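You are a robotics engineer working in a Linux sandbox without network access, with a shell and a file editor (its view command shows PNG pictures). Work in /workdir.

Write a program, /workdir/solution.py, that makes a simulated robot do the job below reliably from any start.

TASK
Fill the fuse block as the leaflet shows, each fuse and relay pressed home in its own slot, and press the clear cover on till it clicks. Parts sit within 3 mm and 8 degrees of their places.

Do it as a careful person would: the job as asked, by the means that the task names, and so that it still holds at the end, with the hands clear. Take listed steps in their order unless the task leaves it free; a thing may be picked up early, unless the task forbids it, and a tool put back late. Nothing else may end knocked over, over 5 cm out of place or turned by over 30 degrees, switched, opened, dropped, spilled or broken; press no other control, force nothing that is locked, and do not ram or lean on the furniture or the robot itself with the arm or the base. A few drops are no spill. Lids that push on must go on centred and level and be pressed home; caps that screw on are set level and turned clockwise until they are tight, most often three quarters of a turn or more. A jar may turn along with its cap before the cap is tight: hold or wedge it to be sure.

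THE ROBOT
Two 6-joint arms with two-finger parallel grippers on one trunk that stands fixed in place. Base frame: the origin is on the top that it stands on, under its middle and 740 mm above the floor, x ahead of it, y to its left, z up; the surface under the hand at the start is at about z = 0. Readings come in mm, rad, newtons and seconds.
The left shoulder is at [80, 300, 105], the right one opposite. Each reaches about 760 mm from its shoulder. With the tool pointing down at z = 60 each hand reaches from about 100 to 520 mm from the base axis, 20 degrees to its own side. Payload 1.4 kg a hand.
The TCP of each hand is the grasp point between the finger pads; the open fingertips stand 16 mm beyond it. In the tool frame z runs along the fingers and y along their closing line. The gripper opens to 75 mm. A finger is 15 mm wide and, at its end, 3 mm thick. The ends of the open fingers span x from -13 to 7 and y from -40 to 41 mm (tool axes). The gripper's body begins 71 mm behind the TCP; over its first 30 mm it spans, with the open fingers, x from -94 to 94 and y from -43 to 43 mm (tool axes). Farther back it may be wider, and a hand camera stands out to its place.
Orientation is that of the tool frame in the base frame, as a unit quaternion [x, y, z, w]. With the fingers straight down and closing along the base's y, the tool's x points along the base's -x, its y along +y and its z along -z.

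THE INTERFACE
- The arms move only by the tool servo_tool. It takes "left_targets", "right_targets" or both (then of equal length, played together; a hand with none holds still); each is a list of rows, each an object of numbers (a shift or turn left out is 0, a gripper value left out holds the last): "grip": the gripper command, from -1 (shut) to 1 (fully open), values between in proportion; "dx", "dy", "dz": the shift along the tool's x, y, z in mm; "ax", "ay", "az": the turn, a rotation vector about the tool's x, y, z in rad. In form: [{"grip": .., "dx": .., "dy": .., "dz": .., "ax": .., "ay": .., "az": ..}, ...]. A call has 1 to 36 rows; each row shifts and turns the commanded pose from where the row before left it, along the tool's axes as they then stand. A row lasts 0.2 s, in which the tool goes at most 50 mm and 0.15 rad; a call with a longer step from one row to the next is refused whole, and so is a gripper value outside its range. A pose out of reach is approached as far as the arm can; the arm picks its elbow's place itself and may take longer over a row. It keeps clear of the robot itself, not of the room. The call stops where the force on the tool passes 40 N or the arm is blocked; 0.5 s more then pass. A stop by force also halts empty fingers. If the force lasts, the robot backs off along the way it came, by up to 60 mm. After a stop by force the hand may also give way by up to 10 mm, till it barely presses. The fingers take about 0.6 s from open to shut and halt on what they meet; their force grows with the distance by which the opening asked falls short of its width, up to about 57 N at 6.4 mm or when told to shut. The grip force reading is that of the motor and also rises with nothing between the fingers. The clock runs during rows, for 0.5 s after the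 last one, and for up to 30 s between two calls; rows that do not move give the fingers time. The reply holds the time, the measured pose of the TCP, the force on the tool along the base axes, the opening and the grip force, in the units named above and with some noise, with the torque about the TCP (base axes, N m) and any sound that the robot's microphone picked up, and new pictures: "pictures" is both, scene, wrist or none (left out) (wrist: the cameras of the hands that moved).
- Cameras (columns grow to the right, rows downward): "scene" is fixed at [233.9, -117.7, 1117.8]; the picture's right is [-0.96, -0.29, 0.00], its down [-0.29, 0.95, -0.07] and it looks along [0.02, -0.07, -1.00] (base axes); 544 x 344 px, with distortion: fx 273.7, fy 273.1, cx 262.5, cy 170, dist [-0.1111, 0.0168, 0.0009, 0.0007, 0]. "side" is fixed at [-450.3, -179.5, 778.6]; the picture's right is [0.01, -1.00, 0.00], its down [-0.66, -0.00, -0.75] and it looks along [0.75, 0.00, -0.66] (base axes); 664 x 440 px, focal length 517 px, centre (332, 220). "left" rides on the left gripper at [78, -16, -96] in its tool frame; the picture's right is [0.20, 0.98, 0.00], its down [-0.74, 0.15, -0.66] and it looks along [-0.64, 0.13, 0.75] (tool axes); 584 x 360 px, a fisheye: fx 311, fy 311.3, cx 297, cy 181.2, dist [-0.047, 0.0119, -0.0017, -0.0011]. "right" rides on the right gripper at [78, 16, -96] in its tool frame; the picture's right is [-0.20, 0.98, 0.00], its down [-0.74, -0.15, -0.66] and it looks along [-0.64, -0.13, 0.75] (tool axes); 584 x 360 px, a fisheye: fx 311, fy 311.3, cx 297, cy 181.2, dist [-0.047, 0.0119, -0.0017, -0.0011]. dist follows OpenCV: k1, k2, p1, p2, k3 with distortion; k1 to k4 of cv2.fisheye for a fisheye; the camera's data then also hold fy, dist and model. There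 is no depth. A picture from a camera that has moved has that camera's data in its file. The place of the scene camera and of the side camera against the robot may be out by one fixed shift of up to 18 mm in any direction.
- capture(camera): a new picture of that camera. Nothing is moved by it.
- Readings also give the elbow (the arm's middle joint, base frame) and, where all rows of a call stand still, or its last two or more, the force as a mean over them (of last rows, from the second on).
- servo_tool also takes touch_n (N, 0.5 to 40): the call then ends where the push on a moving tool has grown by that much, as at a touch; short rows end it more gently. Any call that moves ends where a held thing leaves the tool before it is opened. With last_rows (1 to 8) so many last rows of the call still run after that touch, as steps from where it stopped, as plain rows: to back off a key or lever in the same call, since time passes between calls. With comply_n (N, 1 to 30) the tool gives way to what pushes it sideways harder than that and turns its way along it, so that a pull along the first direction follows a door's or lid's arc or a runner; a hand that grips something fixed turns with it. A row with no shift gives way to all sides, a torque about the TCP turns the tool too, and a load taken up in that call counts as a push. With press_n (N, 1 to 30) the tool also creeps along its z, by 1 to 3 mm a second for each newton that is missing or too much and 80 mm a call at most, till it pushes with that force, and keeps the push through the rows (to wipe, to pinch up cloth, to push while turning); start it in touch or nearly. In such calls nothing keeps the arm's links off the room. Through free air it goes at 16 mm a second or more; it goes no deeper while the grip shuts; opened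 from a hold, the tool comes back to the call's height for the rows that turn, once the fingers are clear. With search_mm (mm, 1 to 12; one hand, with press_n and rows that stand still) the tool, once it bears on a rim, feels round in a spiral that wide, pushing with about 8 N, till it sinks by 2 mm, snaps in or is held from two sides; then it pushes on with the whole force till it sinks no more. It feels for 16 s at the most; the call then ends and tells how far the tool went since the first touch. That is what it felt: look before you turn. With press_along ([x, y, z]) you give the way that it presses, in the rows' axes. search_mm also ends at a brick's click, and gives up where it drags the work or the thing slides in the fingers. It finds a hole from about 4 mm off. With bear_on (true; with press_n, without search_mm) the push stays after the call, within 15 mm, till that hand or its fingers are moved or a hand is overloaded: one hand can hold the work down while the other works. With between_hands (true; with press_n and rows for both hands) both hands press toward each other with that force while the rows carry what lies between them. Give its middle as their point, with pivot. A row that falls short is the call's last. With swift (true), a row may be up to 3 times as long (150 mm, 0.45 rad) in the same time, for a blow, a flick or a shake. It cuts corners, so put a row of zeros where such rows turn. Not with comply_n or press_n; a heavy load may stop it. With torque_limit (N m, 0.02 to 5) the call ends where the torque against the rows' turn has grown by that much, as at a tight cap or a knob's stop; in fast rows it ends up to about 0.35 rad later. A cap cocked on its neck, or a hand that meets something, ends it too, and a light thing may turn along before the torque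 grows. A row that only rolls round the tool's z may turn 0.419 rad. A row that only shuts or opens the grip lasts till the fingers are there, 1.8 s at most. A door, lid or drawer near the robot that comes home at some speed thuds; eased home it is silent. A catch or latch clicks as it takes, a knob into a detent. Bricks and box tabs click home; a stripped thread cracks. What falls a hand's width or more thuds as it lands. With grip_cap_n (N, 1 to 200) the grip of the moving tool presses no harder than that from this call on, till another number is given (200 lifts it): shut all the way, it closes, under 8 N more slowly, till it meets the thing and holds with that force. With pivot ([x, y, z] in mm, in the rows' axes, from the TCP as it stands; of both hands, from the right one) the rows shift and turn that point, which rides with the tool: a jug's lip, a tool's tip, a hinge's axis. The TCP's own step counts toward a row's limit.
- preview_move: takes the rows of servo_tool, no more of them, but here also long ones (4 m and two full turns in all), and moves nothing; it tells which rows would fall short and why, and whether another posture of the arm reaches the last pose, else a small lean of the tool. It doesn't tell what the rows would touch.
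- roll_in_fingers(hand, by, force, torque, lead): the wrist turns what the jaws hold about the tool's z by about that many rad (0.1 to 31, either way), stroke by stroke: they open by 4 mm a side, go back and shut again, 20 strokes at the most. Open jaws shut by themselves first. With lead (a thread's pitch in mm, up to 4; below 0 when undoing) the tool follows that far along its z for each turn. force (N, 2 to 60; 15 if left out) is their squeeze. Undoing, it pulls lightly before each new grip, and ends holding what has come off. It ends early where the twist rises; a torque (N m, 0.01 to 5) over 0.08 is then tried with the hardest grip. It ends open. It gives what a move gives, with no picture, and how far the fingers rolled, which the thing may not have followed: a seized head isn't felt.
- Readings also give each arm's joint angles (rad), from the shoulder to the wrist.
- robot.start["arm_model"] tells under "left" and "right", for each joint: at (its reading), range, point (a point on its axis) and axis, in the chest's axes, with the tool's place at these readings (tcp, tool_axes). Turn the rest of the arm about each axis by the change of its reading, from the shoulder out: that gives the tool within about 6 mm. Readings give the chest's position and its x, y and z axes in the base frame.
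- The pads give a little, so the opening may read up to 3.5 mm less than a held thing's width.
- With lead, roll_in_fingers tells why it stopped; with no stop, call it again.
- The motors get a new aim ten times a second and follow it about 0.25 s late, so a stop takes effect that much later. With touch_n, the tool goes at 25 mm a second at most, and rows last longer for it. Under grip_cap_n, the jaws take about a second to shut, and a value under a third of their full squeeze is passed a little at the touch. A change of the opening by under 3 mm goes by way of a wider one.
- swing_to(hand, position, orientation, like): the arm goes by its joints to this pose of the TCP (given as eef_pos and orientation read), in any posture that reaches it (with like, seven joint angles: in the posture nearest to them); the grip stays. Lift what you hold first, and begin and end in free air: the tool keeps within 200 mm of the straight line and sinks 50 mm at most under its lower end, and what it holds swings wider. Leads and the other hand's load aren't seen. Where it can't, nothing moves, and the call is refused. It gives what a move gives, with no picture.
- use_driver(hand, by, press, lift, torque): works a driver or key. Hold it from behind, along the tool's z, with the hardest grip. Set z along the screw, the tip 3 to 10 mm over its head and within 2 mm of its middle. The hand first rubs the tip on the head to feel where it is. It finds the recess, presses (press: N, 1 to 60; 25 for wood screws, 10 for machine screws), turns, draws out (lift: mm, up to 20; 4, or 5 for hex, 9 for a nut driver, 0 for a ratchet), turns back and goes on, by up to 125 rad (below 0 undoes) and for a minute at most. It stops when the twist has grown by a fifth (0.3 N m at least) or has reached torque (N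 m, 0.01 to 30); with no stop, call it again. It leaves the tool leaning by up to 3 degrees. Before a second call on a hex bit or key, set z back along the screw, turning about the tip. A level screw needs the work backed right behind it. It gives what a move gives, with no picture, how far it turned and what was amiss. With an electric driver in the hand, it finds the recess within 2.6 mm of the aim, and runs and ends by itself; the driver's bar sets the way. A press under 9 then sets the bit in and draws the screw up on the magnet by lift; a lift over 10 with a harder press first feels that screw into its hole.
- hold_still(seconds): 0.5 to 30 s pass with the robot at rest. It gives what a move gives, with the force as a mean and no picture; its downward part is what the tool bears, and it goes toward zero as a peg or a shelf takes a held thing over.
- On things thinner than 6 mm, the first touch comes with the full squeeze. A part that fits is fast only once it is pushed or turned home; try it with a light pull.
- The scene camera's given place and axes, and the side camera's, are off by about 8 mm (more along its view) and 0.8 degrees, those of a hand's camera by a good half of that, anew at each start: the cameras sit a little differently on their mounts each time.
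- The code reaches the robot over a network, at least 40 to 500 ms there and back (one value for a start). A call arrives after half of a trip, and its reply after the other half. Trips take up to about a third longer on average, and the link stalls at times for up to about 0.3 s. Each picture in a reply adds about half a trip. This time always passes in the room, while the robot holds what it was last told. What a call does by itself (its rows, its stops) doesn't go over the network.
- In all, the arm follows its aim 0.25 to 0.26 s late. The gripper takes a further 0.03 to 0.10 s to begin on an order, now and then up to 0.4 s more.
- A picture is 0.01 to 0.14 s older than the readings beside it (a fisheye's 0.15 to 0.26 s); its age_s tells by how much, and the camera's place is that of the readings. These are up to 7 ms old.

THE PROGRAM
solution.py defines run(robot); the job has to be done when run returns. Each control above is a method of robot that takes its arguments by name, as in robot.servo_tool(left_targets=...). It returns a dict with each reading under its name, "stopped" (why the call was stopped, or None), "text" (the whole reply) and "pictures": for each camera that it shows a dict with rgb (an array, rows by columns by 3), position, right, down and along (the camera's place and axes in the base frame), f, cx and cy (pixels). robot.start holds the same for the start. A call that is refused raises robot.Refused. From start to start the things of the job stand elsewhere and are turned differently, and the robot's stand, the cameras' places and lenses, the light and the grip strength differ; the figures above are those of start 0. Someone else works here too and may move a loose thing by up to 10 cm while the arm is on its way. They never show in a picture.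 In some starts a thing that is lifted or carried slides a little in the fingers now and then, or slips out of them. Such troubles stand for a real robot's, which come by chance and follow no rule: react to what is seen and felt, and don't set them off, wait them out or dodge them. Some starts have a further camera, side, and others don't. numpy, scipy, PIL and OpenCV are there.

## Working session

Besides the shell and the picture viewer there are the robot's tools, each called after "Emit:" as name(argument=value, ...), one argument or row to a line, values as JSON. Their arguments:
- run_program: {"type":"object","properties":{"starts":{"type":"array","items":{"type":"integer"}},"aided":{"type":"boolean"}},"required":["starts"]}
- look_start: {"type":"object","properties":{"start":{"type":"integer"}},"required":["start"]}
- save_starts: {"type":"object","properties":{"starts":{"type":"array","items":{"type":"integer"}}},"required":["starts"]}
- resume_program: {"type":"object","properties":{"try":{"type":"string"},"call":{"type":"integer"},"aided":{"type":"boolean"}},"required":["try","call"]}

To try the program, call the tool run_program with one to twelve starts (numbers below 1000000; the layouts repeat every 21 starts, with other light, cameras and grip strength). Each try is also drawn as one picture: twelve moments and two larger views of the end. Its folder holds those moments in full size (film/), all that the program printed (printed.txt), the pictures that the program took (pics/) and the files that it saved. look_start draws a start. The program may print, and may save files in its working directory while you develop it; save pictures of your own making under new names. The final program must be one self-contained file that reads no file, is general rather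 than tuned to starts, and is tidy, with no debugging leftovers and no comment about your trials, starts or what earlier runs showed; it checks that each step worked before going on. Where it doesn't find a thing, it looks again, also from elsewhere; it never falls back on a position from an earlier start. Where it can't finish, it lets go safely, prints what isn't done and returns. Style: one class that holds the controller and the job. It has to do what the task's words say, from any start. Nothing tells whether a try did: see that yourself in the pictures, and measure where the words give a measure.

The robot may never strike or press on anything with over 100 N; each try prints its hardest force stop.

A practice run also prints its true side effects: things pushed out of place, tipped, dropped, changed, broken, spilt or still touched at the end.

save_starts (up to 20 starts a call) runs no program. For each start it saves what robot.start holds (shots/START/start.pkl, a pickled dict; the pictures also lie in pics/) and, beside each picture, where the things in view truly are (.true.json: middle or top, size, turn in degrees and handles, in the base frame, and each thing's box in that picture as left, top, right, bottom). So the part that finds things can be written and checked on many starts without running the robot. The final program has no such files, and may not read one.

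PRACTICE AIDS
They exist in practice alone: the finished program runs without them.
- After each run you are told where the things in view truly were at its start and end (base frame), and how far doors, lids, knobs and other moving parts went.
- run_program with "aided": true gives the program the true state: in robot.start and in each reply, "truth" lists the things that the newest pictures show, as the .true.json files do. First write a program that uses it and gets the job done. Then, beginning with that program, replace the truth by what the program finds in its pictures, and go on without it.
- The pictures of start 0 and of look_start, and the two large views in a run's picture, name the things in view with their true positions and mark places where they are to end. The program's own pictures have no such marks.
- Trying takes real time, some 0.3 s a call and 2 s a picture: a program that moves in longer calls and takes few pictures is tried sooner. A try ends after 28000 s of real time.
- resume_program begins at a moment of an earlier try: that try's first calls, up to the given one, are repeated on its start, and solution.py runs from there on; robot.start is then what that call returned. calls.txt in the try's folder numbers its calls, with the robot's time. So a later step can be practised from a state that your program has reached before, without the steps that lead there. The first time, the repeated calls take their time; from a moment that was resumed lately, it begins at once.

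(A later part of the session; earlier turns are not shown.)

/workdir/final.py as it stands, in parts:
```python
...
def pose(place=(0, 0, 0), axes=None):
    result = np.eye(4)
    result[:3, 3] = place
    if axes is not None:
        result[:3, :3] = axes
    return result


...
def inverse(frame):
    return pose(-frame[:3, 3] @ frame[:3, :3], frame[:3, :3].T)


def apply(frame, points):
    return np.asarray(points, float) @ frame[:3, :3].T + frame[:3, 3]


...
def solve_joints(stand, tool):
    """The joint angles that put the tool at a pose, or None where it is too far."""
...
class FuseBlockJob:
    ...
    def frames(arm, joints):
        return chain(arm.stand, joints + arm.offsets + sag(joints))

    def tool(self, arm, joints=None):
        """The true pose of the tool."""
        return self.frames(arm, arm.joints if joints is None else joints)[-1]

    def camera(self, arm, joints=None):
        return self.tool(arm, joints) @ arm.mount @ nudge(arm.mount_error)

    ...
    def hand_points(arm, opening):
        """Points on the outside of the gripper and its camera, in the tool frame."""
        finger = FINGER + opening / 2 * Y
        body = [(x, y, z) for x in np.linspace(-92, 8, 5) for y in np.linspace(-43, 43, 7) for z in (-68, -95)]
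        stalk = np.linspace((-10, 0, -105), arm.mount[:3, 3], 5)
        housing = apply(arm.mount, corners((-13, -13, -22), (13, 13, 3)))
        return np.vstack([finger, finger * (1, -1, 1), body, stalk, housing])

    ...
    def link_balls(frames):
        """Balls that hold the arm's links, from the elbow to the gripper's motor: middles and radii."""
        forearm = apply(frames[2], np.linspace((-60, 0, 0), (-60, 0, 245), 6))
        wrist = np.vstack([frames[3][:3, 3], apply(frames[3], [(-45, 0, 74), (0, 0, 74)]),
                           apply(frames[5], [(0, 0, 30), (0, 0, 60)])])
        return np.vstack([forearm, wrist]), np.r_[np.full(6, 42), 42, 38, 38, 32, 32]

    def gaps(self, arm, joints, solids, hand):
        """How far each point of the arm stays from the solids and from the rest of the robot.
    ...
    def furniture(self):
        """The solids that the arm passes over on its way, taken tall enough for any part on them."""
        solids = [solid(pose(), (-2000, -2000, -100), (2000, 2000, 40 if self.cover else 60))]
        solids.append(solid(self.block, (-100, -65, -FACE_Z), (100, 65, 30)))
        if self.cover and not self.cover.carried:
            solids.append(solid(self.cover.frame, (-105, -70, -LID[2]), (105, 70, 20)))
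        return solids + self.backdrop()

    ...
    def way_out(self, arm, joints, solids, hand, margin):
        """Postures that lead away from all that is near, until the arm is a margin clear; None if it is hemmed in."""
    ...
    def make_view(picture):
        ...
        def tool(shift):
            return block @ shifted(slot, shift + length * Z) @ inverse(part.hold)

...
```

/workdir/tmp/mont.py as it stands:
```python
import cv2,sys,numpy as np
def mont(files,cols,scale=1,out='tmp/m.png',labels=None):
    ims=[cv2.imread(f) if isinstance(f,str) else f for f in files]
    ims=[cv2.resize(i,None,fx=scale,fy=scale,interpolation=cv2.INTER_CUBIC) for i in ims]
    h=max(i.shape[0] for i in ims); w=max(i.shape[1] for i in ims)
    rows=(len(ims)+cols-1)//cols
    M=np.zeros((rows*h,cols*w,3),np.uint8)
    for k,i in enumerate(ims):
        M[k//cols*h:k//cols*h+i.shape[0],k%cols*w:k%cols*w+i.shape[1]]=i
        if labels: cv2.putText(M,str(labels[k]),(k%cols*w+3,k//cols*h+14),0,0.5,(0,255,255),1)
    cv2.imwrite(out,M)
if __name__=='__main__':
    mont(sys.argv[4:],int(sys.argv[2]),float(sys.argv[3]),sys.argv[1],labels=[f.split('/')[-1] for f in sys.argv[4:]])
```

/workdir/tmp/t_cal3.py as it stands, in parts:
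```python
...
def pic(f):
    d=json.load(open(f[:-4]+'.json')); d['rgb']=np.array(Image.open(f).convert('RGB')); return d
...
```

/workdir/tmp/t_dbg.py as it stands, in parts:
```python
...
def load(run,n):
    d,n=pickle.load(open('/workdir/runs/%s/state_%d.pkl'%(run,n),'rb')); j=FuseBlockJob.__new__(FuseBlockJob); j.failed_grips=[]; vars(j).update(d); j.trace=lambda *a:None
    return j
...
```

```bash
cd /workdir; ls runs/054_start1000/pics | grep png | tail -75 | tr '\n' ' '; cat src/e_fit.py; sed -n 1,15p src/d_scene.py; sed -n 1,30p src/g_plan.py; sed -n 134,260p src/g_plan.py
```

```text
296_right.png 300_right.png 304_right.png 318_right.png 331_right.png 336_right.png 340_right.png 343_right.png 347_right.png 362_right.png 371_right.png 375_right.png 379_right.png 386_right.png 394_right.png 398_right.png 402_right.png 409_right.png 416_right.png 420_right.png 424_right.png 431_right.png 434_right.png 448_right.png 451_right.png 454_right.png 457_right.png 461_right.png 464_right.png 467_right.png 470_right.png 473_right.png 476_right.png 479_right.png 482_right.png 486_right.png 489_right.png 492_right.png 495_right.png 498_right.png 501_right.png 504_right.png 507_right.png 510_right.png 514_right.png 517_right.png 520_right.png 523_right.png 526_right.png 529_right.png 532_right.png 535_right.png 539_right.png 542_right.png 545_right.png 548_right.png 551_right.png 554_right.png 557_right.png 560_right.png 563_right.png 566_right.png 570_right.png 573_right.png 576_right.png 579_right.png 582_right.png 585_right.png 588_right.png 591_right.png 595_right.png 598_right.png 601_right.png 604_right.png 607_right.png     # ---- Fitting shapes to pictures ----

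    @staticmethod
    def paint(view, colour):
        """How much each pixel of a balanced view has a colour, from 0 to 1."""
        if colour not in view.paints:
            smooth = cv2.GaussianBlur(view.colours, (0, 0), 0.6)
            hue, saturation, value = cv2.split(cv2.cvtColor(smooth, cv2.COLOR_RGB2HSV))
            if colour in HUES:
                off = np.abs((hue - HUES[colour] + 180) % 360 - 180)
                near = ramp(off, 30, 20) if colour in ("green", "blue") else ramp(off, 15, 10)
                least = {"red": 0.25, "blue": 0.25, "green": 0.35}.get(colour, 0.33)
                amount = near * ramp(saturation - 8 / (value + 1), least, least + 0.12)
            elif colour == "brass":
                amount = ramp(np.abs(hue - 45), 30, 20) * ramp(saturation, 0.2, 0.35)
            elif colour == "black":
                amount = ramp(value, 55, 35) * ramp(view.off_mat, 0.08, 0.2)
            else:
                amount = ramp(view.off_mat, 0.1, 0.24) * ramp(saturation, 0.4, 0.3) * ramp(value, 25, 45)
            for old in list(view.paints)[:-1]:
                del view.paints[old]
            view.paints[colour] = amount.astype(np.float32)
        return view.paints[colour]

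    def in_sight(self, view, points):
        """Which points are in the picture and not behind the gripper."""
        pixels = project(view, points)
        inside = ((pixels > 4) & (pixels < np.array(view.grey.shape[::-1]) - 5)).all(-1)
        if view.arm is None or not len(points):
            return inside
        eye = (view.arm.mount @ nudge(view.arm.mount_error))
        local = apply(eye @ inverse(view.pose), points)
        levels = np.r_[np.arange(17.0, -30, -1.5), np.arange(-30, -90, -5)]
        share = (levels - local[:, 2:]) / (eye[2, 3] - local[:, 2:] + 1e-9)
        x, y = (local[:, axis, None] + share * (eye[axis, 3] - local[:, axis, None]) for axis in (0, 1))
        z, back, thickness = np.array(FINGER_PROFILE[::-1]).T
        beside = np.abs(y) - view.opening / 2
        finger = (beside > -1) & (beside < np.interp(levels, z, thickness) + 1)
        blocked = (finger | (levels < -55) & (np.abs(y) < 66)) & (share > 0) & (share < 1)
        return inside & ~(blocked & (x < FINGER_FRONT + 1) & (x > np.interp(levels, z, back) - 1)).any(1)

    def outline(self, view, shape, frame, blades=True):
        """The visible points on a shape's outline: their numbers, their pixels and the way outward from these."""
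        eye = apply(inverse(frame), view.pose[:3, 3])
        facing = (shape.faces @ eye - (shape.faces * shape.points[:, None]).sum(-1)) > 0
        chosen = np.flatnonzero((facing[:, 0] != facing[:, 1]) & (shape.on_body | blades))
        chosen = chosen[~hidden_by(shape.boxes, shape.points[chosen], eye)]
        chosen = chosen[self.in_sight(view, apply(frame, shape.points[chosen]))]
        points = shape.points[chosen]
        pixels, along, out = project(view, apply(frame, [points, points + 0.1 * shape.ways[chosen],
                                                         points + 0.1 * shape.faces[chosen].sum(1)]))
        across = unit((along - pixels)[:, ::-1] * (1, -1))
        return chosen, pixels, across * np.sign(((out - pixels) * across).sum(1))[:, None]

    def find_edges(self, view, pixels, outward, reach, colour=None):
        """How far out from each pixel an edge lies, and how clear it is; with a colour, the edge of that colour."""
        steps = np.arange(-reach - 2, reach + 2.1, 0.5)
        spots = pixels[:, None] + outward[:, None] * steps[:, None]
        if colour:
            total = np.cumsum(sample(self.paint(view, colour), spots), 1)
            scores = (2 * total[:, 4:-4] - total[:, :-8] - total[:, 8:]) / 4
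        else:
            line = sample(view.colours, spots)
            scores = np.linalg.norm(line[:, 5:-3] - line[:, 3:-5], axis=-1) / 40
        steps, rows = steps[4:-4], np.arange(len(pixels))
        best = (scores * (1 - 0.4 * (steps / reach) ** 2))[:, 1:-1].argmax(1) + 1
        before, peak, after = (scores[rows, best + i] for i in (-1, 0, 1))
        fraction = np.clip((before - after) / np.minimum(2 * (before - 2 * peak + after), -1e-6), -1, 1)
        return steps[best] + 0.5 * fraction - 0.25 * bool(colour), ramp(peak, 0.12, 0.5) * (np.abs(fraction) < 1)

    def search_outline(self, view, shape, frame, shifts):
        """For each of many shifts of a shape, the share of its outline that lies on edges in a view."""
        chosen, _, outward = self.outline(view, shape, frame)
        pixels = project(view, apply(frame, shape.points[chosen]) + shifts[:, None])
        contrast = sample(view.colours, pixels + outward) - sample(view.colours, pixels - outward)
        return ramp(np.linalg.norm(contrast, axis=-1), 5, 25).sum(1) / (len(chosen) + 3)

    def fit_shape(self, views, shape, frame, colour, prior, reaches=(6, 3, 0, 0, 0)):
        """Moves a shape until its outline lies on the edges in the views; gives its pose, its spread and the views.

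        prior gives weighted misses for a pose. A reach in pixels seeks the colour's border, 0 any edge close by.
        All views but the last may shift a little, since the arm's pose is not known to the pixel.
        """
        given, count = views, max(len(views), 1)
        views = [Record(**vars(view)) for view in given]
        usual = np.r_[np.full(3, 10.0), np.ones(3), np.tile((1.0, 1.0, 0.4), count - 1),
                      0.01, 0.01, 0.4 if count > 1 else 0.12]
        for reach in reaches:
            rows, misses, weights = [], [], []
            for index, view in enumerate(views):
                chosen, pixels, outward = self.outline(view, shape, frame, blades=not reach)
                if not len(chosen):
                    continue
                miss, clear = self.find_edges(view, pixels, outward, reach or 2, colour if reach else None)
                points = shape.points[chosen]
                moved = project(view, apply(frame, points + 0.01 * np.eye(3)[:, None])) - pixels
                shift = (moved * outward).sum(-1).T / 0.01
                own = np.kron(np.arange(count) == index, np.c_[outward, np.ones(len(chosen))])
                rows.append(np.hstack([shift, np.cross(points, shift), own]))
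                misses.append(miss)
                weights.append(clear * np.where(shape.on_body[chosen], 1, 0.5))
            if not rows:
                return frame, np.diag(usual[:6] ** 2), views
            rows, misses, weights = np.vstack(rows), np.concatenate(misses), np.concatenate(weights)
            pull = slopes(lambda values: prior(frame @ nudge(values)), np.zeros(6))
            known = np.diag(usual ** -2)
            known[:6, :6] += pull.T @ pull
            shifts = np.ravel([(*(view.centre - first.centre), 0) for view, first in zip(views, given)])
            back = np.r_[pull.T @ prior(frame), shifts / usual[6:] ** 2]
            step, scale = np.zeros(len(usual)), 0.3 + 0.25 * reach
            for widening in (4, 2, 1, 1):
                trust = weights / (1 + ((misses - rows @ step) / (scale * widening)) ** 2) / (2 * scale) ** 2
                information = known + rows.T @ (rows * trust[:, None])
                step = np.linalg.solve(information, rows.T @ (trust * misses) - back)
            frame = frame @ nudge(step)
            for view, shift in zip(views, step[6:].reshape(-1, 3)):
                view.centre = view.centre + shift[:2]
        return frame, np.linalg.inv(information)[:6, :6], views

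    def agreement(self, views, shape, frame):
        """The shares of the body's outline and of the blades' outline that lie on edges in the views."""
        scores, on_body = [np.zeros(0)], [np.zeros(0, bool)]
        for view in views:
            chosen, pixels, outward = self.outline(view, shape, frame)
            if len(chosen):
                miss, clear = self.find_edges(view, pixels, outward, 2)
                scores.append(clear * ramp(np.abs(miss), 1.5, 0.5))
                on_body.append(shape.on_body[chosen])
        scores, on_body = np.concatenate(scores), np.concatenate(on_body)
        return tuple((scores[chosen].sum() + 0.6) / (chosen.sum() + 3) for chosen in (on_body, ~on_body))
    # ---- The table ----

    @staticmethod
    def balance(view, frame):
        """Adds to a view its colours as they would be with the mat at its usual green."""
        points = apply(frame, grid((900, 700), 0.1) * (1, 1, 0)) * (1, 1, 0)
        pixels = project(view, points)
        colours = sample(view.rgb, pixels)[sample(view.free, pixels) > 0.99]
        tints = np.log(colours[:, ::2] + 2) - np.log(colours[:, 1:2] + 2)
        green = (tints[:, 0] < -0.2) & (tints[:, 1] < -0.08) & (colours[:, 1] > 25)
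        mat = np.median(colours[green], 0) if green.sum() > 30 else MAT
        view.colours = view.rgb * (MAT / mat).astype(np.float32)
        tint = np.log(view.colours[..., ::2] + 4) - np.log(view.colours[..., 1:2] + 4)
        view.off_mat = np.linalg.norm(tint - np.log((MAT[::2] + 4) / (MAT[1] + 4)), axis=-1).astype(np.float32)

    # ---- Planning how to hold a part and where to take it ----

    def fixtures(self):
        """The frames and boxes of the block and the holders: what a part may lie on."""
        boxes = [box((*PLATE_SIZE, PLATE_Z), -FACE_Z * Z), box((*BODY_SIZE, LEDGE_Z), -FACE_Z * Z),
                 box((*FACE_SIZE, FACE_Z), -FACE_Z * Z), box((130, 30, 18), (0, 66, -31))]
        boxes += [box((14, 14, 17), (x, y, -FACE_Z)) for x in (-117, 117) for y in (-60, 60)]
        return [(self.block, each) for each in boxes] + [(each.frame, each.shape.boxes[0]) for each in self.holders]

    def obstacles(self, part, margin=2.0):
        """The solids that the hand must miss when it takes a part, widened a little for what is not known."""
        solids = [solid(pose(), (-2000, -2000, -100), (2000, 2000, 0))] + self.backdrop()
        solids += [solid(frame, low - margin * (X + Y), high + margin * (X + Y))
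                   for frame, (low, high) in self.fixtures()]
        for other in self.known():
            low, high = other.shape.corners.min(0), other.shape.corners.max(0)
            if other is part:
                solids += [solid(part.frame, *part.shape.boxes[1])] * (part is self.cover)
            elif other is self.cover:
                solids += [solid(other.frame, low - 2 - 2 * margin, high + 2 + 2 * margin)
                           for low, high in other.shape.boxes]
            elif other.sure:
                solids.append(solid(other.frame, low - margin, high + margin))
            else:
                reach, height = np.linalg.norm(other.shape.size) + 6, np.ptp(other.shape.corners[:, 2])
                solids.append(solid(pose(self.middle(other) * (1, 1, 0)), *box((reach, reach, height))))
        return solids

    @staticmethod
    def resting(shape, axes, place):
    def free_places(self, part, solids):
        """Places where a part can be put down in the working arm's reach: on the block's face, then on the mat."""
        reach = min(np.linalg.norm(np.ptp(part.shape.corners, axis=0)), LID[1]) / 2 + 12
        face = apply(self.block, [(x, 33, 0) for x in (0, -35, 35, -70, 70)])
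        mat = apply(self.block, grid((900, 600), 1 / 30).reshape(-1, 3)) * (1, 1, 0)
        local, out = apply(inverse(self.block), mat)[:, :2], np.linalg.norm((mat - self.worker.base)[:, :2], axis=1)
        inside = (local > BENCH_LOW + 60 + reach).all(1) & (local < BENCH_HIGH - 60 - reach).all(1)
        ahead = (mat[:, 0] > 65 + reach) & (np.hypot(*mat.T[:2]) > 115 + reach)
        mat = mat[inside & ahead & (out > 165 + reach) & (out < 375 + reach)]
        room = np.minimum(distance_to_solids(mat + 5 * Z, solids[1:]), 85 + reach)
        mat = mat[np.argsort(-room)][:(room > reach).sum()]
        free = distance_to_solids(face + (reach + 1) * Z, solids) > reach - 1
        chosen = list(face[free]) if part.colour in HUES else []
        for place in mat:
            if all(np.linalg.norm(place - other) > 50 for other in chosen) and len(chosen) < 16:
                chosen.append(place)
        return chosen

    def seats(self, slot):
        """The targets that a slot offers: only a relay has a wrong way round."""
        return [Record(frame=self.block @ slot.place @ pose(axes=turn(Z * flip)), slot=slot)
                for flip in ((0,) if slot.kind == "relay" else (0, np.pi))]

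    def move_onward(self, part, frame, slot, places, solids, spare=0.0):
        """The working arm's move that brings a part from a pose into its slot, or else turns it the right way up."""
        if frame[2, 2] > 0.6 or frame[2, 2] > -0.6 and part.kind != "relay":
            groups = [self.seats(slot)]
        else:
            # It is let go short of a quarter turn, and tips the rest of the way by itself.
            ups = [Y - 0.4 * Z, -Y - 0.4 * Z] if frame[2, 2] < -0.6 else [Z + 0.17 * frame[2, :3]]
            groups = [[Record(frame=self.resting(part.shape, turn(Z * yaw) @ raising(up), place), slot=None)
                       for place in places if place[2] < 1
                       for yaw in heading(place - self.worker.base) + np.arange(8) * np.pi / 4] for up in ups]
        for targets in filter(None, groups):
            grips = self.feasible(self.worker, frame, self.square_grips(part, frame, targets[0]), solids, spare)
            move = self.find_move(grips, targets, solids, spare)
            if move:
                return move
        return None

    def move_aside(self, part, slot, places, solids):
        """A move that lays a part flat in a free place, if possible in one from which it can go onward; or None."""
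        def onward_cost(move, spare):
            onward = slot and self.move_onward(part, move.target.frame, slot, places, solids, spare)
            return onward.cost if onward else np.inf

        level = levelled(part.frame[:3, :3])
        for (ways, margin), arm in product(((self.square_grips, 2), (self.askew_grips, 1.5), (self.askew_grips, 0.5)),
                                           (self.worker, self.helper)):
            grips = self.feasible(arm, part.frame, ways(part, part.frame, Record(frame=pose(axes=level), slot=None)),
                                  self.obstacles(part, margin), most=15)
            moves = []
            for place in places if grips else ():
                stages = [Record(frame=self.resting(part.shape, turn(Z * yaw) @ level, place), slot=None)
                          for yaw in np.arange(0, 360, 15) * DEG]
                stages = [stage for stage in stages if place[2] > 1
                          or distance_to_solids(apply(stage.frame, part.shape.points), solids[1:]).min() > 8]
                firsts = list(filter(None, (self.find_move(grips, [stage], solids) for stage in stages)))
                costs = [first.cost + onward_cost(first, 4) for first in firsts]
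                if min(costs, default=np.inf) < np.inf:
                    return firsts[np.argmin(costs)]
                moves += firsts
            if moves:
                moves.sort(key=lambda move: move.cost)
                return next((move for move in moves if onward_cost(move, 0) < np.inf), moves[0])
        return None

    def slots_for(self, part, slot, solids):
        """The slots that a part may be taken to: its own, or for a fuse also an empty one in which to take a new grip.

        A fuse that lies goes in with the hand leaning, for which there may be no room beside the arm's post.
        """
        if part.colour not in HUES:
            return [slot]
        others = [other for other in self.slots if other.kind == slot.kind and not other.part and other is not slot]
        slots = [slot] + sorted(others, key=lambda other: -self.distance_to_slot(other))
        if part.frame[2, 2] > 0.6:
            return slots
        return [max(slots, key=lambda each: self.room_to_lean(part, each, solids))]

    def room_to_lean(self, part, slot, solids):
        """How far from the robot the hand can stay while it leans to set a fuse into a slot; a low lean counts less."""
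        arm, best, ample = self.worker, -1, 20
        for seat in self.seats(slot):
            for grip in self.square_grips(part, pose(axes=turn(X * np.pi / 2)), seat):
                tool = seat.frame @ grip.grip
                opening = best < ample and slant(tool) > 43 * DEG and self.opening_for(arm, tool, grip.width, solids, 4)
                if opening:
                    room = self.room(arm, self.posture(arm, tool), [], self.hand_points(arm, opening))
                    best = max(best, min(room, ample) - 8 * (slant(tool) < 48 * DEG))
        return best

    def distance_to_slot(self, slot):
        return np.linalg.norm(apply(self.block, slot.place[:3, 3]) - self.worker.base)

    def plan(self, part, slot):
        """The next move for a part: onward if that can be done, or else aside; None if no hand can take it."""
        solids = self.obstacles(part)
        places, slots = self.free_places(part, solids), self.slots_for(part, slot, solids) if slot else [None]
        moves = (self.move_onward(part, part.frame, each, places, solids) for each in slots if each)
        return next(filter(None, moves), None) or self.move_aside(part, slots[0], places, solids)
```

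```bash
cd /workdir; P=runs/054_start1000/pics; python3 tmp/mont.py tmp/m.png 3 0.8 $P/386_right.png $P/394_right.png $P/398_right.png $P/402_right.png $P/409_right.png $P/416_right.png $P/420_right.png $P/424_right.png $P/431_right.png $P/434_right.png $P/448_right.png $P/451_right.png; sed -n 383,432p runs/054_start1000/calls.txt | tr '\n' ';'
```

```text
383 797.1 s servo_tool;384 800.4 s servo_tool;385 806.1 s servo_tool;386 806.9 s servo_tool;387 809.5 s servo_tool;388 811.5 s servo_tool;389 813.3 s servo_tool;390 814.5 s servo_tool;391 816.1 s servo_tool;392 821.2 s servo_tool;393 822.4 s servo_tool;394 824.0 s servo_tool;395 825.0 s servo_tool;396 826.6 s servo_tool;397 828.0 s servo_tool;398 832.2 s servo_tool;399 833.0 s servo_tool;400 834.1 s servo_tool;401 835.9 s servo_tool;402 836.7 s servo_tool;403 837.7 s servo_tool;404 840.3 s servo_tool;405 841.1 s servo_tool;406 844.0 s servo_tool;407 848.3 s servo_tool;408 849.1 s servo_tool;409 850.1 s servo_tool;410 855.3 s servo_tool;411 856.1 s servo_tool;412 857.2 s servo_tool;413 860.9 s servo_tool;414 861.7 s servo_tool;415 862.8 s servo_tool;416 867.9 s servo_tool;417 868.7 s servo_tool;418 870.0 s servo_tool;419 873.9 s servo_tool;420 874.7 s servo_tool;421 875.8 s servo_tool;422 878.1 s servo_tool;423 878.9 s servo_tool;424 880.0 s servo_tool;425 882.7 s servo_tool;426 883.5 s servo_tool;427 884.6 s servo_tool;428 887.5 s servo_tool;429 888.3 s servo_tool;430 892.9 s servo_tool;431 895.5 s servo_tool;432 896.3 s servo_tool;
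```

View /workdir/tmp/m.png

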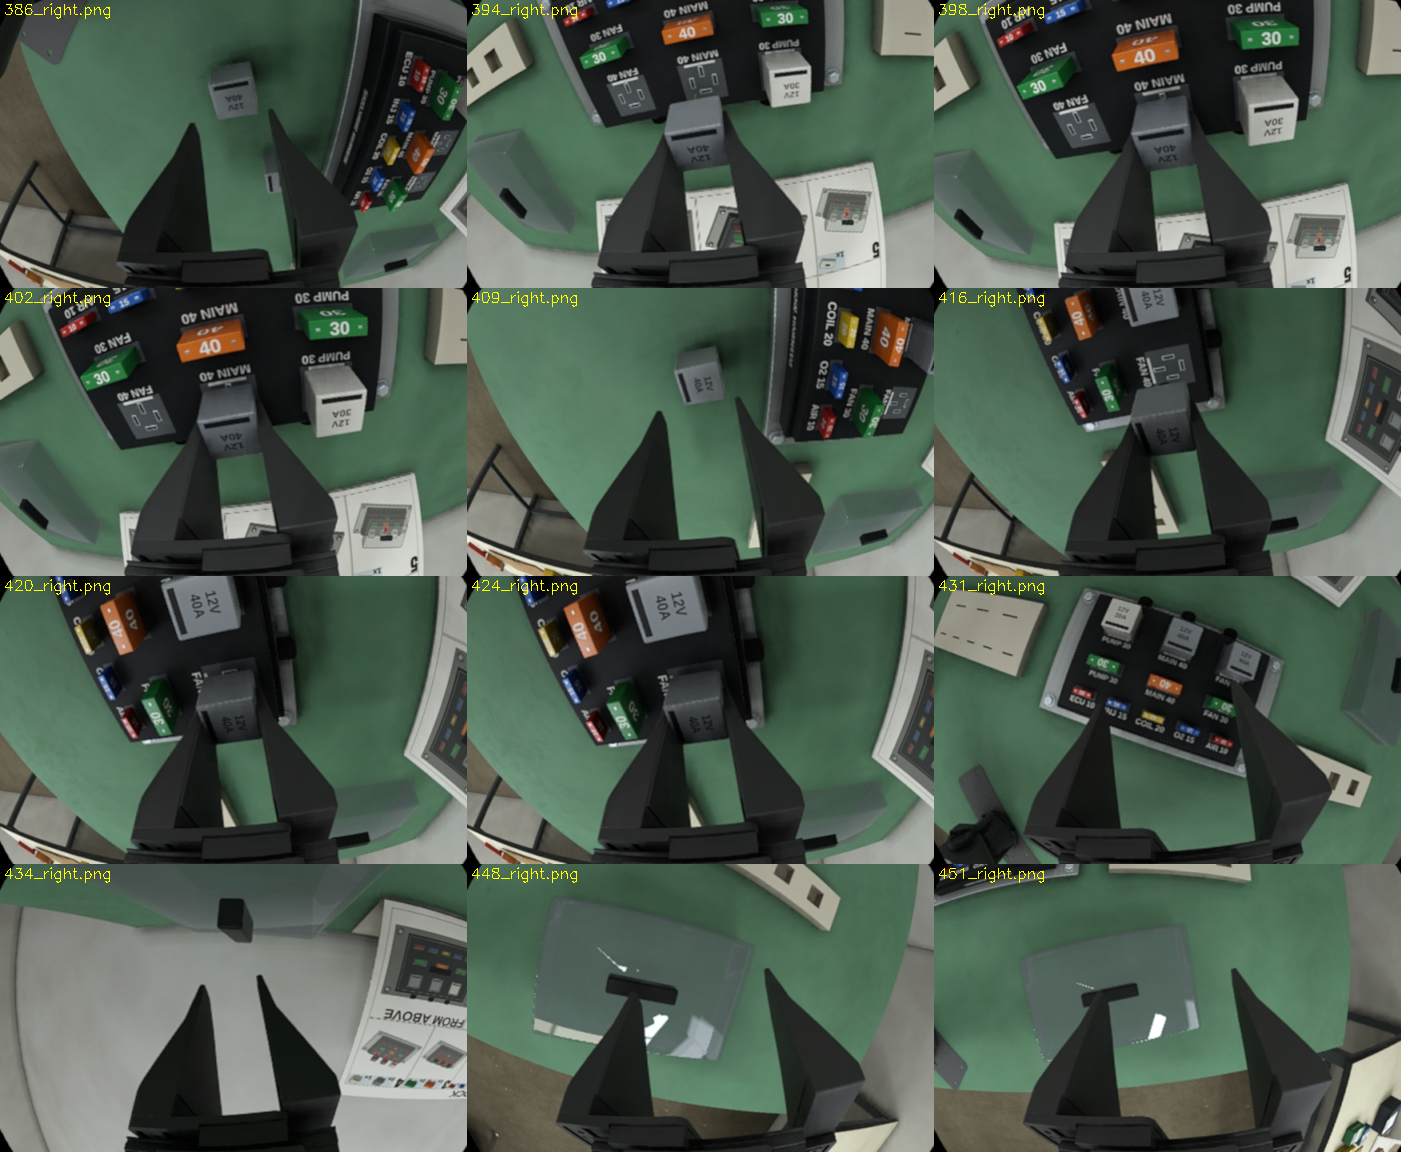

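```bash
cd /workdir; n=$(grep -n "FIND AGAIN 474" runs/054_start1000/out.txt | head -1 | cut -d: -f1); tail -n +$n runs/054_start1000/out.txt | grep -v "scan\|worths" | cut -c1-120 | head -60; sed -n 548,570p runs/054_start1000/calls.txt | tr '\n' ';'
cat > tmp/t_stuck.py <<'EOF'
from t_dbg import *
from t_cal3 import pic
import glob
j=load('054_start1000',566); arm=j.worker
print('shy',j.shyness,'cmd',arm.command,'joints',arm.joints,'tool',j.tool(arm)[:3,3],j.tool(arm)[:3,2],'cam',j.camera(arm)[:3,3],'adrift',arm.adrift)
hand=j.hand_points(arm,75)
def show(q):
    g=j.gaps(arm,q,j.furniture(),hand); k=g.argmin(); F=j.frames(arm,q); pts=np.vstack([apply(F[-1],hand),j.link_balls(F)[0],[0,0,0]])
    print('  q',q,'gap %.0f'%g[k],'k',k,len(hand),'at',pts[k].round(),'tcp',F[-1][:3,3].round())
show(arm.command); s=j.shyness; j.shyness=0; show(arm.command)
for f in sorted(glob.glob('/workdir/runs/054_start1000/pics/*_right.png'))[-14:]:
    v=j.make_view(pic(f)); print(f[-13:-10],end=''); show(solve_joints(pose(arm.base),v.pose@inverse(arm.mount)))
j.shyness=s
for m in (35,20,8): print(m,j.way_out(arm,arm.command,j.furniture(),hand,m+4) is not None, j.way_out(arm,arm.parked,j.furniture(),hand,m+4) is not None)
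print(j.helper.parked,j.helper.command)
EOF
cd tmp; python3 t_stuck.py; ls ../runs/054_start1000/film
```

```text
FIND AGAIN 474 black cover
      cover [ 328.09 -154.75   48.05] [ 0.   -0.01] 0.11
      cover [ 323.15 -157.17   64.42] [ 6.83 -0.07] 0.26
      cover [ 326.78 -153.32   48.  ] [0.01 0.  ] 0.13
      cover [ 319.83 -157.54   66.81] [-5.63  0.01] 0.12
      cover [ 326.41 -153.45   48.11] [0.01 0.02] 0.13
      cover [ 319.92 -160.3    62.64] [-2.74 -0.01] 0.12
      cover [ 325.14 -153.19   48.37] [0.04 0.  ] 0.14
      cover [ 328.78 -149.79   53.3 ] [ 2.07 -0.02] 0.13
      cover [ 325.48 -153.13   48.4 ] [0.02 0.02] 0.12
      cover [ 323.83 -154.3    50.77] [-1.38 -0.01] 0.14
      cover [ 325.52 -153.27   48.41] [-0.01 -0.05] 0.12
      cover [ 322.7  -155.31   51.39] [ 6.64 -0.01] 0.13
      cover [ 394.38 -236.92   48.13] [ 0.02 -0.01] 0.19
      cover [ 392.51 -233.36   51.9 ] [ 5.4  -0.04] 0.22
      cover [ 393.93 -237.52   48.08] [ 0.01 -0.01] 0.16
      cover [ 396.73 -245.69   37.72] [-0.14  0.01] 0.18
      cover [ 394.45 -236.46   47.94] [-0.   -0.02] 0.13
      cover [ 393.03 -236.49   49.62] [ 1.68 -0.04] 0.15
      cover [ 394.45 -236.46   47.94] [-0.   -0.02] 0.13
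      cover [ 393.03 -236.49   49.62] [ 1.68 -0.04] 0.15
   parts 
SURVEY 507 1042
      cover [ 352.39 -181.91   47.9 ] [-0.06  0.05] 0.15
      cover [ 349.12 -180.67   38.84] [-10.85  -0.03] 0.25
      cover [ 353.76 -185.19   47.5 ] [0.01 0.13] 0.16
      cover [ 353.52 -184.1    54.82] [0.67 0.12] 0.17
      cover [ 353.85 -186.16   47.36] [-0.    0.05] 0.23
      cover [ 353.49 -184.84   45.84] [-1.63  0.04] 0.23
      cover [ 353.8  -185.94   47.3 ] [-0.03  0.07] 0.24
      cover [ 353.48 -184.62   45.2 ] [-3.22  0.08] 0.23
      cover [-86.9  106.77  48.1 ] [-0.04 -0.  ] 0.33
      cover [-93.98 106.32  66.28] [ 3.64 -0.  ] 0.40
      ! 554 1157  ["right hand out of reach, approached as far as the arm can: row 36 (row 36: the arm would meet the ro
      ! 556 1159  ["right hand out of reach, approached as far as the arm can: row 2 (row 2: the arm would meet the robo
      ! 557 1160 stopped (right hand): the arm was blocked (hand on the robot's body); the commanded pose i ["stopped (r
      ! 558 1161  ["right hand out of reach, approached as far as the arm can: row 2 (row 2: the arm would meet the robo
      ! 559 1162 stopped (right hand): the arm was blocked (hand on the robot's body); the commanded pose i ["stopped (r
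      ! 560 1163  ["right hand out of reach, approached as far as the arm can: row 1 (row 1: the arm would meet the robo
      ! 561 1164 stopped (right hand): the arm was blocked (hand on the robot's body); the commanded pose i ["stopped (r
      ! 562 1166  ["right hand out of reach, approached as far as the arm can: row 2 (row 2: the arm would meet the robo
      ! 564 1170  ["right hand out of reach, approached as far as the arm can: row 15 (row 15: the arm would meet the ro
      ! 565 1175  ["right hand out of reach, approached as far as the arm can: row 21 (row 21: the arm would meet the ro
      cover [ 340.19 -500.36   48.17] [ 0.15 -0.21] 0.90
      cover [ 340.38 -500.88   48.86] [ 0.51 -0.21] 0.89
   parts 
SURVEY 566 1176
   parts 
SURVEY 567 1208
   parts 
SURVEY 568 1238
   parts 
SURVEY 569 1268
   parts 
SURVEY 570 1300
   parts 
SURVEY 571 1327
   parts 
SURVEY 572 1358
   parts 
548 1134.0 s servo_tool;549 1134.8 s servo_tool;550 1136.0 s servo_tool;551 1139.7 s servo_tool;552 1140.5 s servo_tool;553 1141.7 s servo_tool;554 1157.1 s servo_tool;555 1157.9 s swing_to;556 1159.0 s servo_tool;557 1159.7 s swing_to;558 1160.8 s servo_tool;559 1161.5 s swing_to;560 1163.4 s servo_tool;561 1164.1 s swing_to;562 1165.6 s servo_tool;563 1166.5 s swing_to;564 1170.2 s servo_tool;565 1175.2 s servo_tool;566 1176.3 s servo_tool;567 1207.7 s servo_tool;568 1238.5 s servo_tool;569 1268.3 s servo_tool;570 1300.2 s servo_tool;shy 24 cmd [ 2.43  0.26  1.81  0.82  0.76 -1.23] joints [ 2.46  0.24  1.79  0.82  0.77 -1.23] tool [-132.39   43.44  135.87] [ 0.28  0.67 -0.69] cam [-82.22 -19.72 237.08] adrift True
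  q [ 2.43  0.26  1.81  0.82  0.76 -1.23] gap -3 k 333 337 at [-55. -25. 236.] tcp [-121.   47.  124.]
  q [ 2.43  0.26  1.81  0.82  0.76 -1.23] gap 21 k 333 337 at [-55. -25. 236.] tcp [-121.   47.  124.]
566  q [-0.17  0.55  1.09  1.07 -0.26  1.95] gap 92 k 177 337 at [ 560. -287.  152.] tcp [ 588. -304.  182.]
570  q [-0.25  0.3   1.15  1.31 -0.32  1.59] gap 143 k 177 337 at [ 460. -305.  216.] tcp [ 490. -311.  248.]
573  q [ 1.01  0.17  1.51  1.17 -0.3   0.21] gap 72 k 227 337 at [217.   1. 132.] tcp [194.  23. 162.]
576  q [ 0.93  0.45  1.18  0.97 -0.52  1.84] gap 52 k 329 337 at [205. 159. 362.] tcp [259. 173. 225.]
579  q [-0.23  0.44  0.83  1.33  0.    1.26] gap 168 k 227 337 at [ 497. -363.  228.] tcp [ 524. -363.  264.]
582  q [ 0.81 -0.21  1.74  1.16 -0.46  1.47] gap 62 k 329 337 at [100. -20. 373.] tcp [181.  -5. 249.]
585  q [-0.58  0.55  0.98  1.06  0.11 -1.94] gap 117 k 50 337 at [ 455. -638.  177.] tcp [ 481. -645.  212.]
588  q [ 0.08  0.45  1.11  1.04 -0.08 -1.24] gap 97 k 100 337 at [ 532. -283.  157.] tcp [ 559. -289.  192.]
591  q [-0.1   0.68  0.8   1.02  0.23 -0.08] gap 97 k 100 337 at [ 598. -360.  157.] tcp [ 587. -395.  182.]
595  q [ 1.33  0.04  1.36  1.42 -0.28 -1.72] gap 11 k 23 337 at [ 50. -10. 295.] tcp [139.  46. 239.]
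598  q [ 0.6   0.08  1.8   1.16  0.2  -0.73] gap 19 k 50 337 at [ 301. -171.   93.] tcp [ 334. -187.  118.]
601  q [0.36 0.23 1.55 1.36 0.12 0.87] gap 35 k 100 337 at [ 363. -140.  109.] tcp [ 347. -177.  128.]
604  q [ 0.37  0.12  1.73  1.32 -0.22 -1.79] gap 20 k 100 337 at [ 322. -215.   94.] tcp [ 353. -190.  113.]
607  q [ 0.14  0.34  1.44  1.47 -0.48 -1.  ] gap 23 k 227 337 at [ 397. -223.   97.] tcp [ 367. -211.  126.]
35 True True
20 True True
8 True True
[ 1.95 -0.4   1.7   1.3   0.    0.  ] [ 1.95 -0.4   1.7   1.3   0.    0.  ]
00_0s.png
01_44s.png
02_110s.png
03_164s.png
04_260s.png
05_364s.png
06_560s.png
07_771s.png
08_949s.png
09_1110s.png
10_1380s.png
11_1538s.png
```

```bash
cd /workdir; grep -c "robot's body" runs/04[5-9]*/out.txt runs/054*/out.txt | grep -v ":0"; echo; grep -h "blocked" runs/04[5-9]*/out.txt runs/054*/out.txt | cut -c1-110 | sed 's/! [0-9]* [0-9]*//' | sort | uniq -c; echo; for f in runs/04[5-9]*/out.txt runs/054*/out.txt; do echo -n "$(basename $(dirname $f)): "; awk '/^ *cover \[/{a=b;b=$NF} /^   parts/{ if(b!="") printf "%s/%s ",a,b; b=""} /^MOVE.*cover/{printf "M "} /^RECOVER/{if(c)printf "R "} /^MOVE/{c=($0~/cover/)}' $f; echo; done; grep -A12 "green maxi" runs/054_start1008/out.txt | grep -v "worths\|miss\|scan\|peak" | cut -c1-170 | head -70
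```

```text
runs/045_start60/out.txt:1
runs/045_start75/out.txt:2
runs/046_start52/out.txt:2
runs/046_start63/out.txt:5
runs/046_start64/out.txt:4
runs/047_start64/out.txt:3
runs/047_start71/out.txt:9
runs/047_start76/out.txt:1
runs/048_start85/out.txt:2
runs/048_start86/out.txt:1
runs/048_start89/out.txt:6
runs/054_start1000/out.txt:10

      3        stopped (right hand): the arm was blocked (hand on the robot's body); the commanded pose i ["

045_start52: 
045_start57: M M 
045_start58: M 
045_start60: M M 
045_start62: M M 
045_start75: M 
046_start52: M R M R M R 
046_start63: 
046_start64: M R M R 
046_start66: 
046_start69: M R M 
046_start76: M R M R M R M R M R M R M R M R M R M R M R M R 
047_start52: 0.90/0.85 M R 0.14/0.13 0.86/0.82 M 
047_start64: 0.94/0.94 
047_start66: 0.88/0.89 M R 0.72/0.71 M 
047_start71: 0.86/0.83 M R 0.85/0.85 M 0.32/0.30 M R 0.16/0.17 0.00/0.68 0.70/0.65 M 
047_start76: 0.97/0.99 M R 0.97/0.98 M R 0.28/0.77 
047_start77: 0.97/0.96 
048_start82: 0.98/0.98 M 
048_start85: 0.94/0.95 M 
048_start86: 0.95/0.92 M 
048_start89: 0.94/0.98 M 
048_start93: 0.92/0.92 M 0.86/0.87 M 
048_start94: 0.80/0.73 M R 0.85/0.81 M 0.74/0.62 M 
054_start1000: 0.70/0.79 M 0.27/0.24 M R 0.31/0.27 M R 0.13/0.15 0.90/0.89 
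054_start1003: 0.96/0.96 M 
054_start1008: 0.92/0.97 M 
054_start1010: 0.85/0.83 M 
MOVE n 192 t 433 green maxi at [-111.   73.  -22.] right  x 12 10 open 43.20 43.20 HOME [-58. -10.   0.]
      confirm 0.21 0.34 0.20 0.00 [ 0.08 -1.2   0.37 -0.81 -1.93 -0.96]
       T-me [ 0.7  1.6 -0.1] yaw 142.0 tilt 22 (me 22)
RECOVER 195 it does not lie as thought w 43.00 False
FIND AGAIN 196 green maxi
      resolve maxi green False [ 0.61  0.24  0.24 -0.39  0.53 -0.34  0.48  0.91] False
      resolve maxi green False [ 0.55  0.19  0.27 -0.62  0.47 -0.33  0.45  0.96] False
      resolve maxi green False [ 0.55  0.34  0.31 -0.18  0.48 -0.32  0.41  0.96] True
   parts rg[391, 25] rg[223, -174] rw[111, -131] mg[-130, -146]/90 mg[-111, 73]/22 mo[-363, 194]/90 cb[235, 97]
MOVE n 208 t 469 green maxi at [-111.   73.  -22.] right  x 12 10 open 43.20 43.20 HOME [-58. -10.   0.]
      confirm 0.21 0.28 0.20 0.00 [-0.1  -1.1   0.33 -1.   -2.37 -1.3 ]
       T-me [ 0.8  1.9 -0.2] yaw 142.0 tilt 22 (me 22)
RECOVER 211 it does not lie as thought w 43.00 False
FIND AGAIN 212 green maxi
      resolve maxi green False [ 0.68  0.19  0.43 -0.79  0.5   0.    0.58  1.  ] True
   parts rg[391, 25] rg[223, -174] rw[111, -131] mg[-130, -146]/90 mg[-111, 73]/21 mo[-363, 194]/90 cb[235, 97]
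MOVE n 218 t 490 green maxi at [-111.   73.  -22.] right  x 11 10 open 43.20 43.20 HOME [-58. -10.   0.]
      confirm 0.11 0.31 0.20 0.00 [-1.06 -0.85  0.32  0.3  -0.53 -0.77]
       T-me [ 1.1  1.8 -0.3] yaw 142.0 tilt 22 (me 21)
RECOVER 221 it does not lie as thought w 43.00 False
FIND AGAIN 222 green maxi
      resolve maxi green False [ 0.51  0.37  0.48 -0.89  0.45 -0.43  0.43  0.94] True
   parts rg[391, 25] rg[223, -174] rw[111, -131] mg[-130, -146]/90 mg[-110, 73]/23 mo[-363, 194]/90 cb[235, 97]
MOVE n 228 t 511 green maxi at [-130. -146.  -40.] right  x 0 0 open 43.20 43.20 to [-11.  34.   4.]
      confirm 0.67 0.49 0.90 0.00 [ 0.56  0.06 -0.54 -0.03 -0.3  -0.  ]
       T-me [ 1.7 -1.2  0.6] yaw -154.0 tilt 90 (me 90)
      closed 28.20 [-0.35  0.22 -0.02]
MOVE n 241 t 543 green maxi at [-1. 32.  4.] right  x 40 50 open 39.20 43.20 HOME [-58. -10.   0.]
      confirm 0.25 0.69 0.89 0.00 [ 0.99  0.08 -1.13 -0.03 -0.05 -0.02]
       T-me [2.9 1.  0.6] yaw 40.0 tilt 90 (me 90)
      closed 28.10 [-0.84  0.13  0.4 ]
      held True 10 moved [-1.11 -0.12  0.04] [-0.12  0.36  0.12] [0.5  0.89] w 28.10 T-me [2.4 1.4 0.7] yaw 40.0 tilt 90 (me 91)
      held False 20 moved [-0.26  0.11  0.85] [ 0.03  0.35 -0.02] [0.65 0.7 ] w 28.10 T-me [-0.4  0.6  0.3] yaw 135.0 tilt 1 (me 0)
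      note [ 0.    0.    0.25  0.51 -1.93 12.  ] False T-me [ 0.4  0.2 -0.1] yaw 135.0 tilt 1 (me 0)
      press 12.00 False False [2.9 1.9 3.3]
      note [ 0.24  0.48 -3.63 12.  ] False T-me [0.8 0.6 1.3] yaw 135.0 tilt 1 (me 0)
      press 20.00 False False [ 0.2 -1.2  1.4]
--
MOVE n 319 t 690 green maxi at [-110.   73.  -22.] right  x 13 10 open 43.20 43.20 HOME [ 58. -10.   0.]
      confirm 0.23 0.26 0.20 0.00 [-0.88 -0.52  0.07 -0.95 -1.06 -1.92]
       T-me [0.4 2.3 0.1] yaw 142.0 tilt 22 (me 23)
RECOVER 322 it does not lie as thought w 42.60 False
FIND AGAIN 323 green maxi
      resolve maxi green False [ 0.43  0.38  0.3   0.76  0.56 -0.4   0.21  0.09] False
      resolve maxi green False [ 0.64  0.24  0.46 -0.53  0.54 -0.49  0.56  1.  ] True
   parts rg[391, 25] rg[223, -174] rw[111, -131] mg[-111, 73]/22 cb[235, 97]
MOVE n 332 t 717 green maxi at [-111.   73.  -22.] right  x 12 10 open 43.20 43.20 HOME [ 58. -10.   0.]
      confirm 0.22 0.40 0.20 0.00 [-0.72 -1.58  0.41 -2.34  0.42 -1.75]
       T-me [2.1 3.  0. ] yaw 142.0 tilt 22 (me 20)
      closed 28.10 [-0.18 -0.42 -1.28]
      held False 23 moved [-3.53  0.    1.55] [ 0.23 -3.83 -0.41] [0.68 0.82] w 28.10 T-me [2.  2.8 2. ] yaw 136.0 tilt 5 (me 4)
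      held True 23 moved [ 1.73 -0.   -2.79] [-0.09 -1.22  0.11] [0.68 0.2 ] w 28.10 T-me [ 3.2  2.9 -0.8] yaw 135.0 tilt 1 (me 1)
      note [ 0.    0.    0.08 -0.31 -0.08 23.  ] False T-me [ 3.2  2.9 -0.8] yaw 135.0 tilt 1 (me 1)
      press 12.00 True False [-3.3 -1.2  9.4]
      note [ 0.05 -0.24 -5.98 23.  ] False T-me [ 2.9  2.  -0.7] yaw 135.0 tilt 1 (me 1)
      ! 350 752  ['heard: snap'] w 28.10
```

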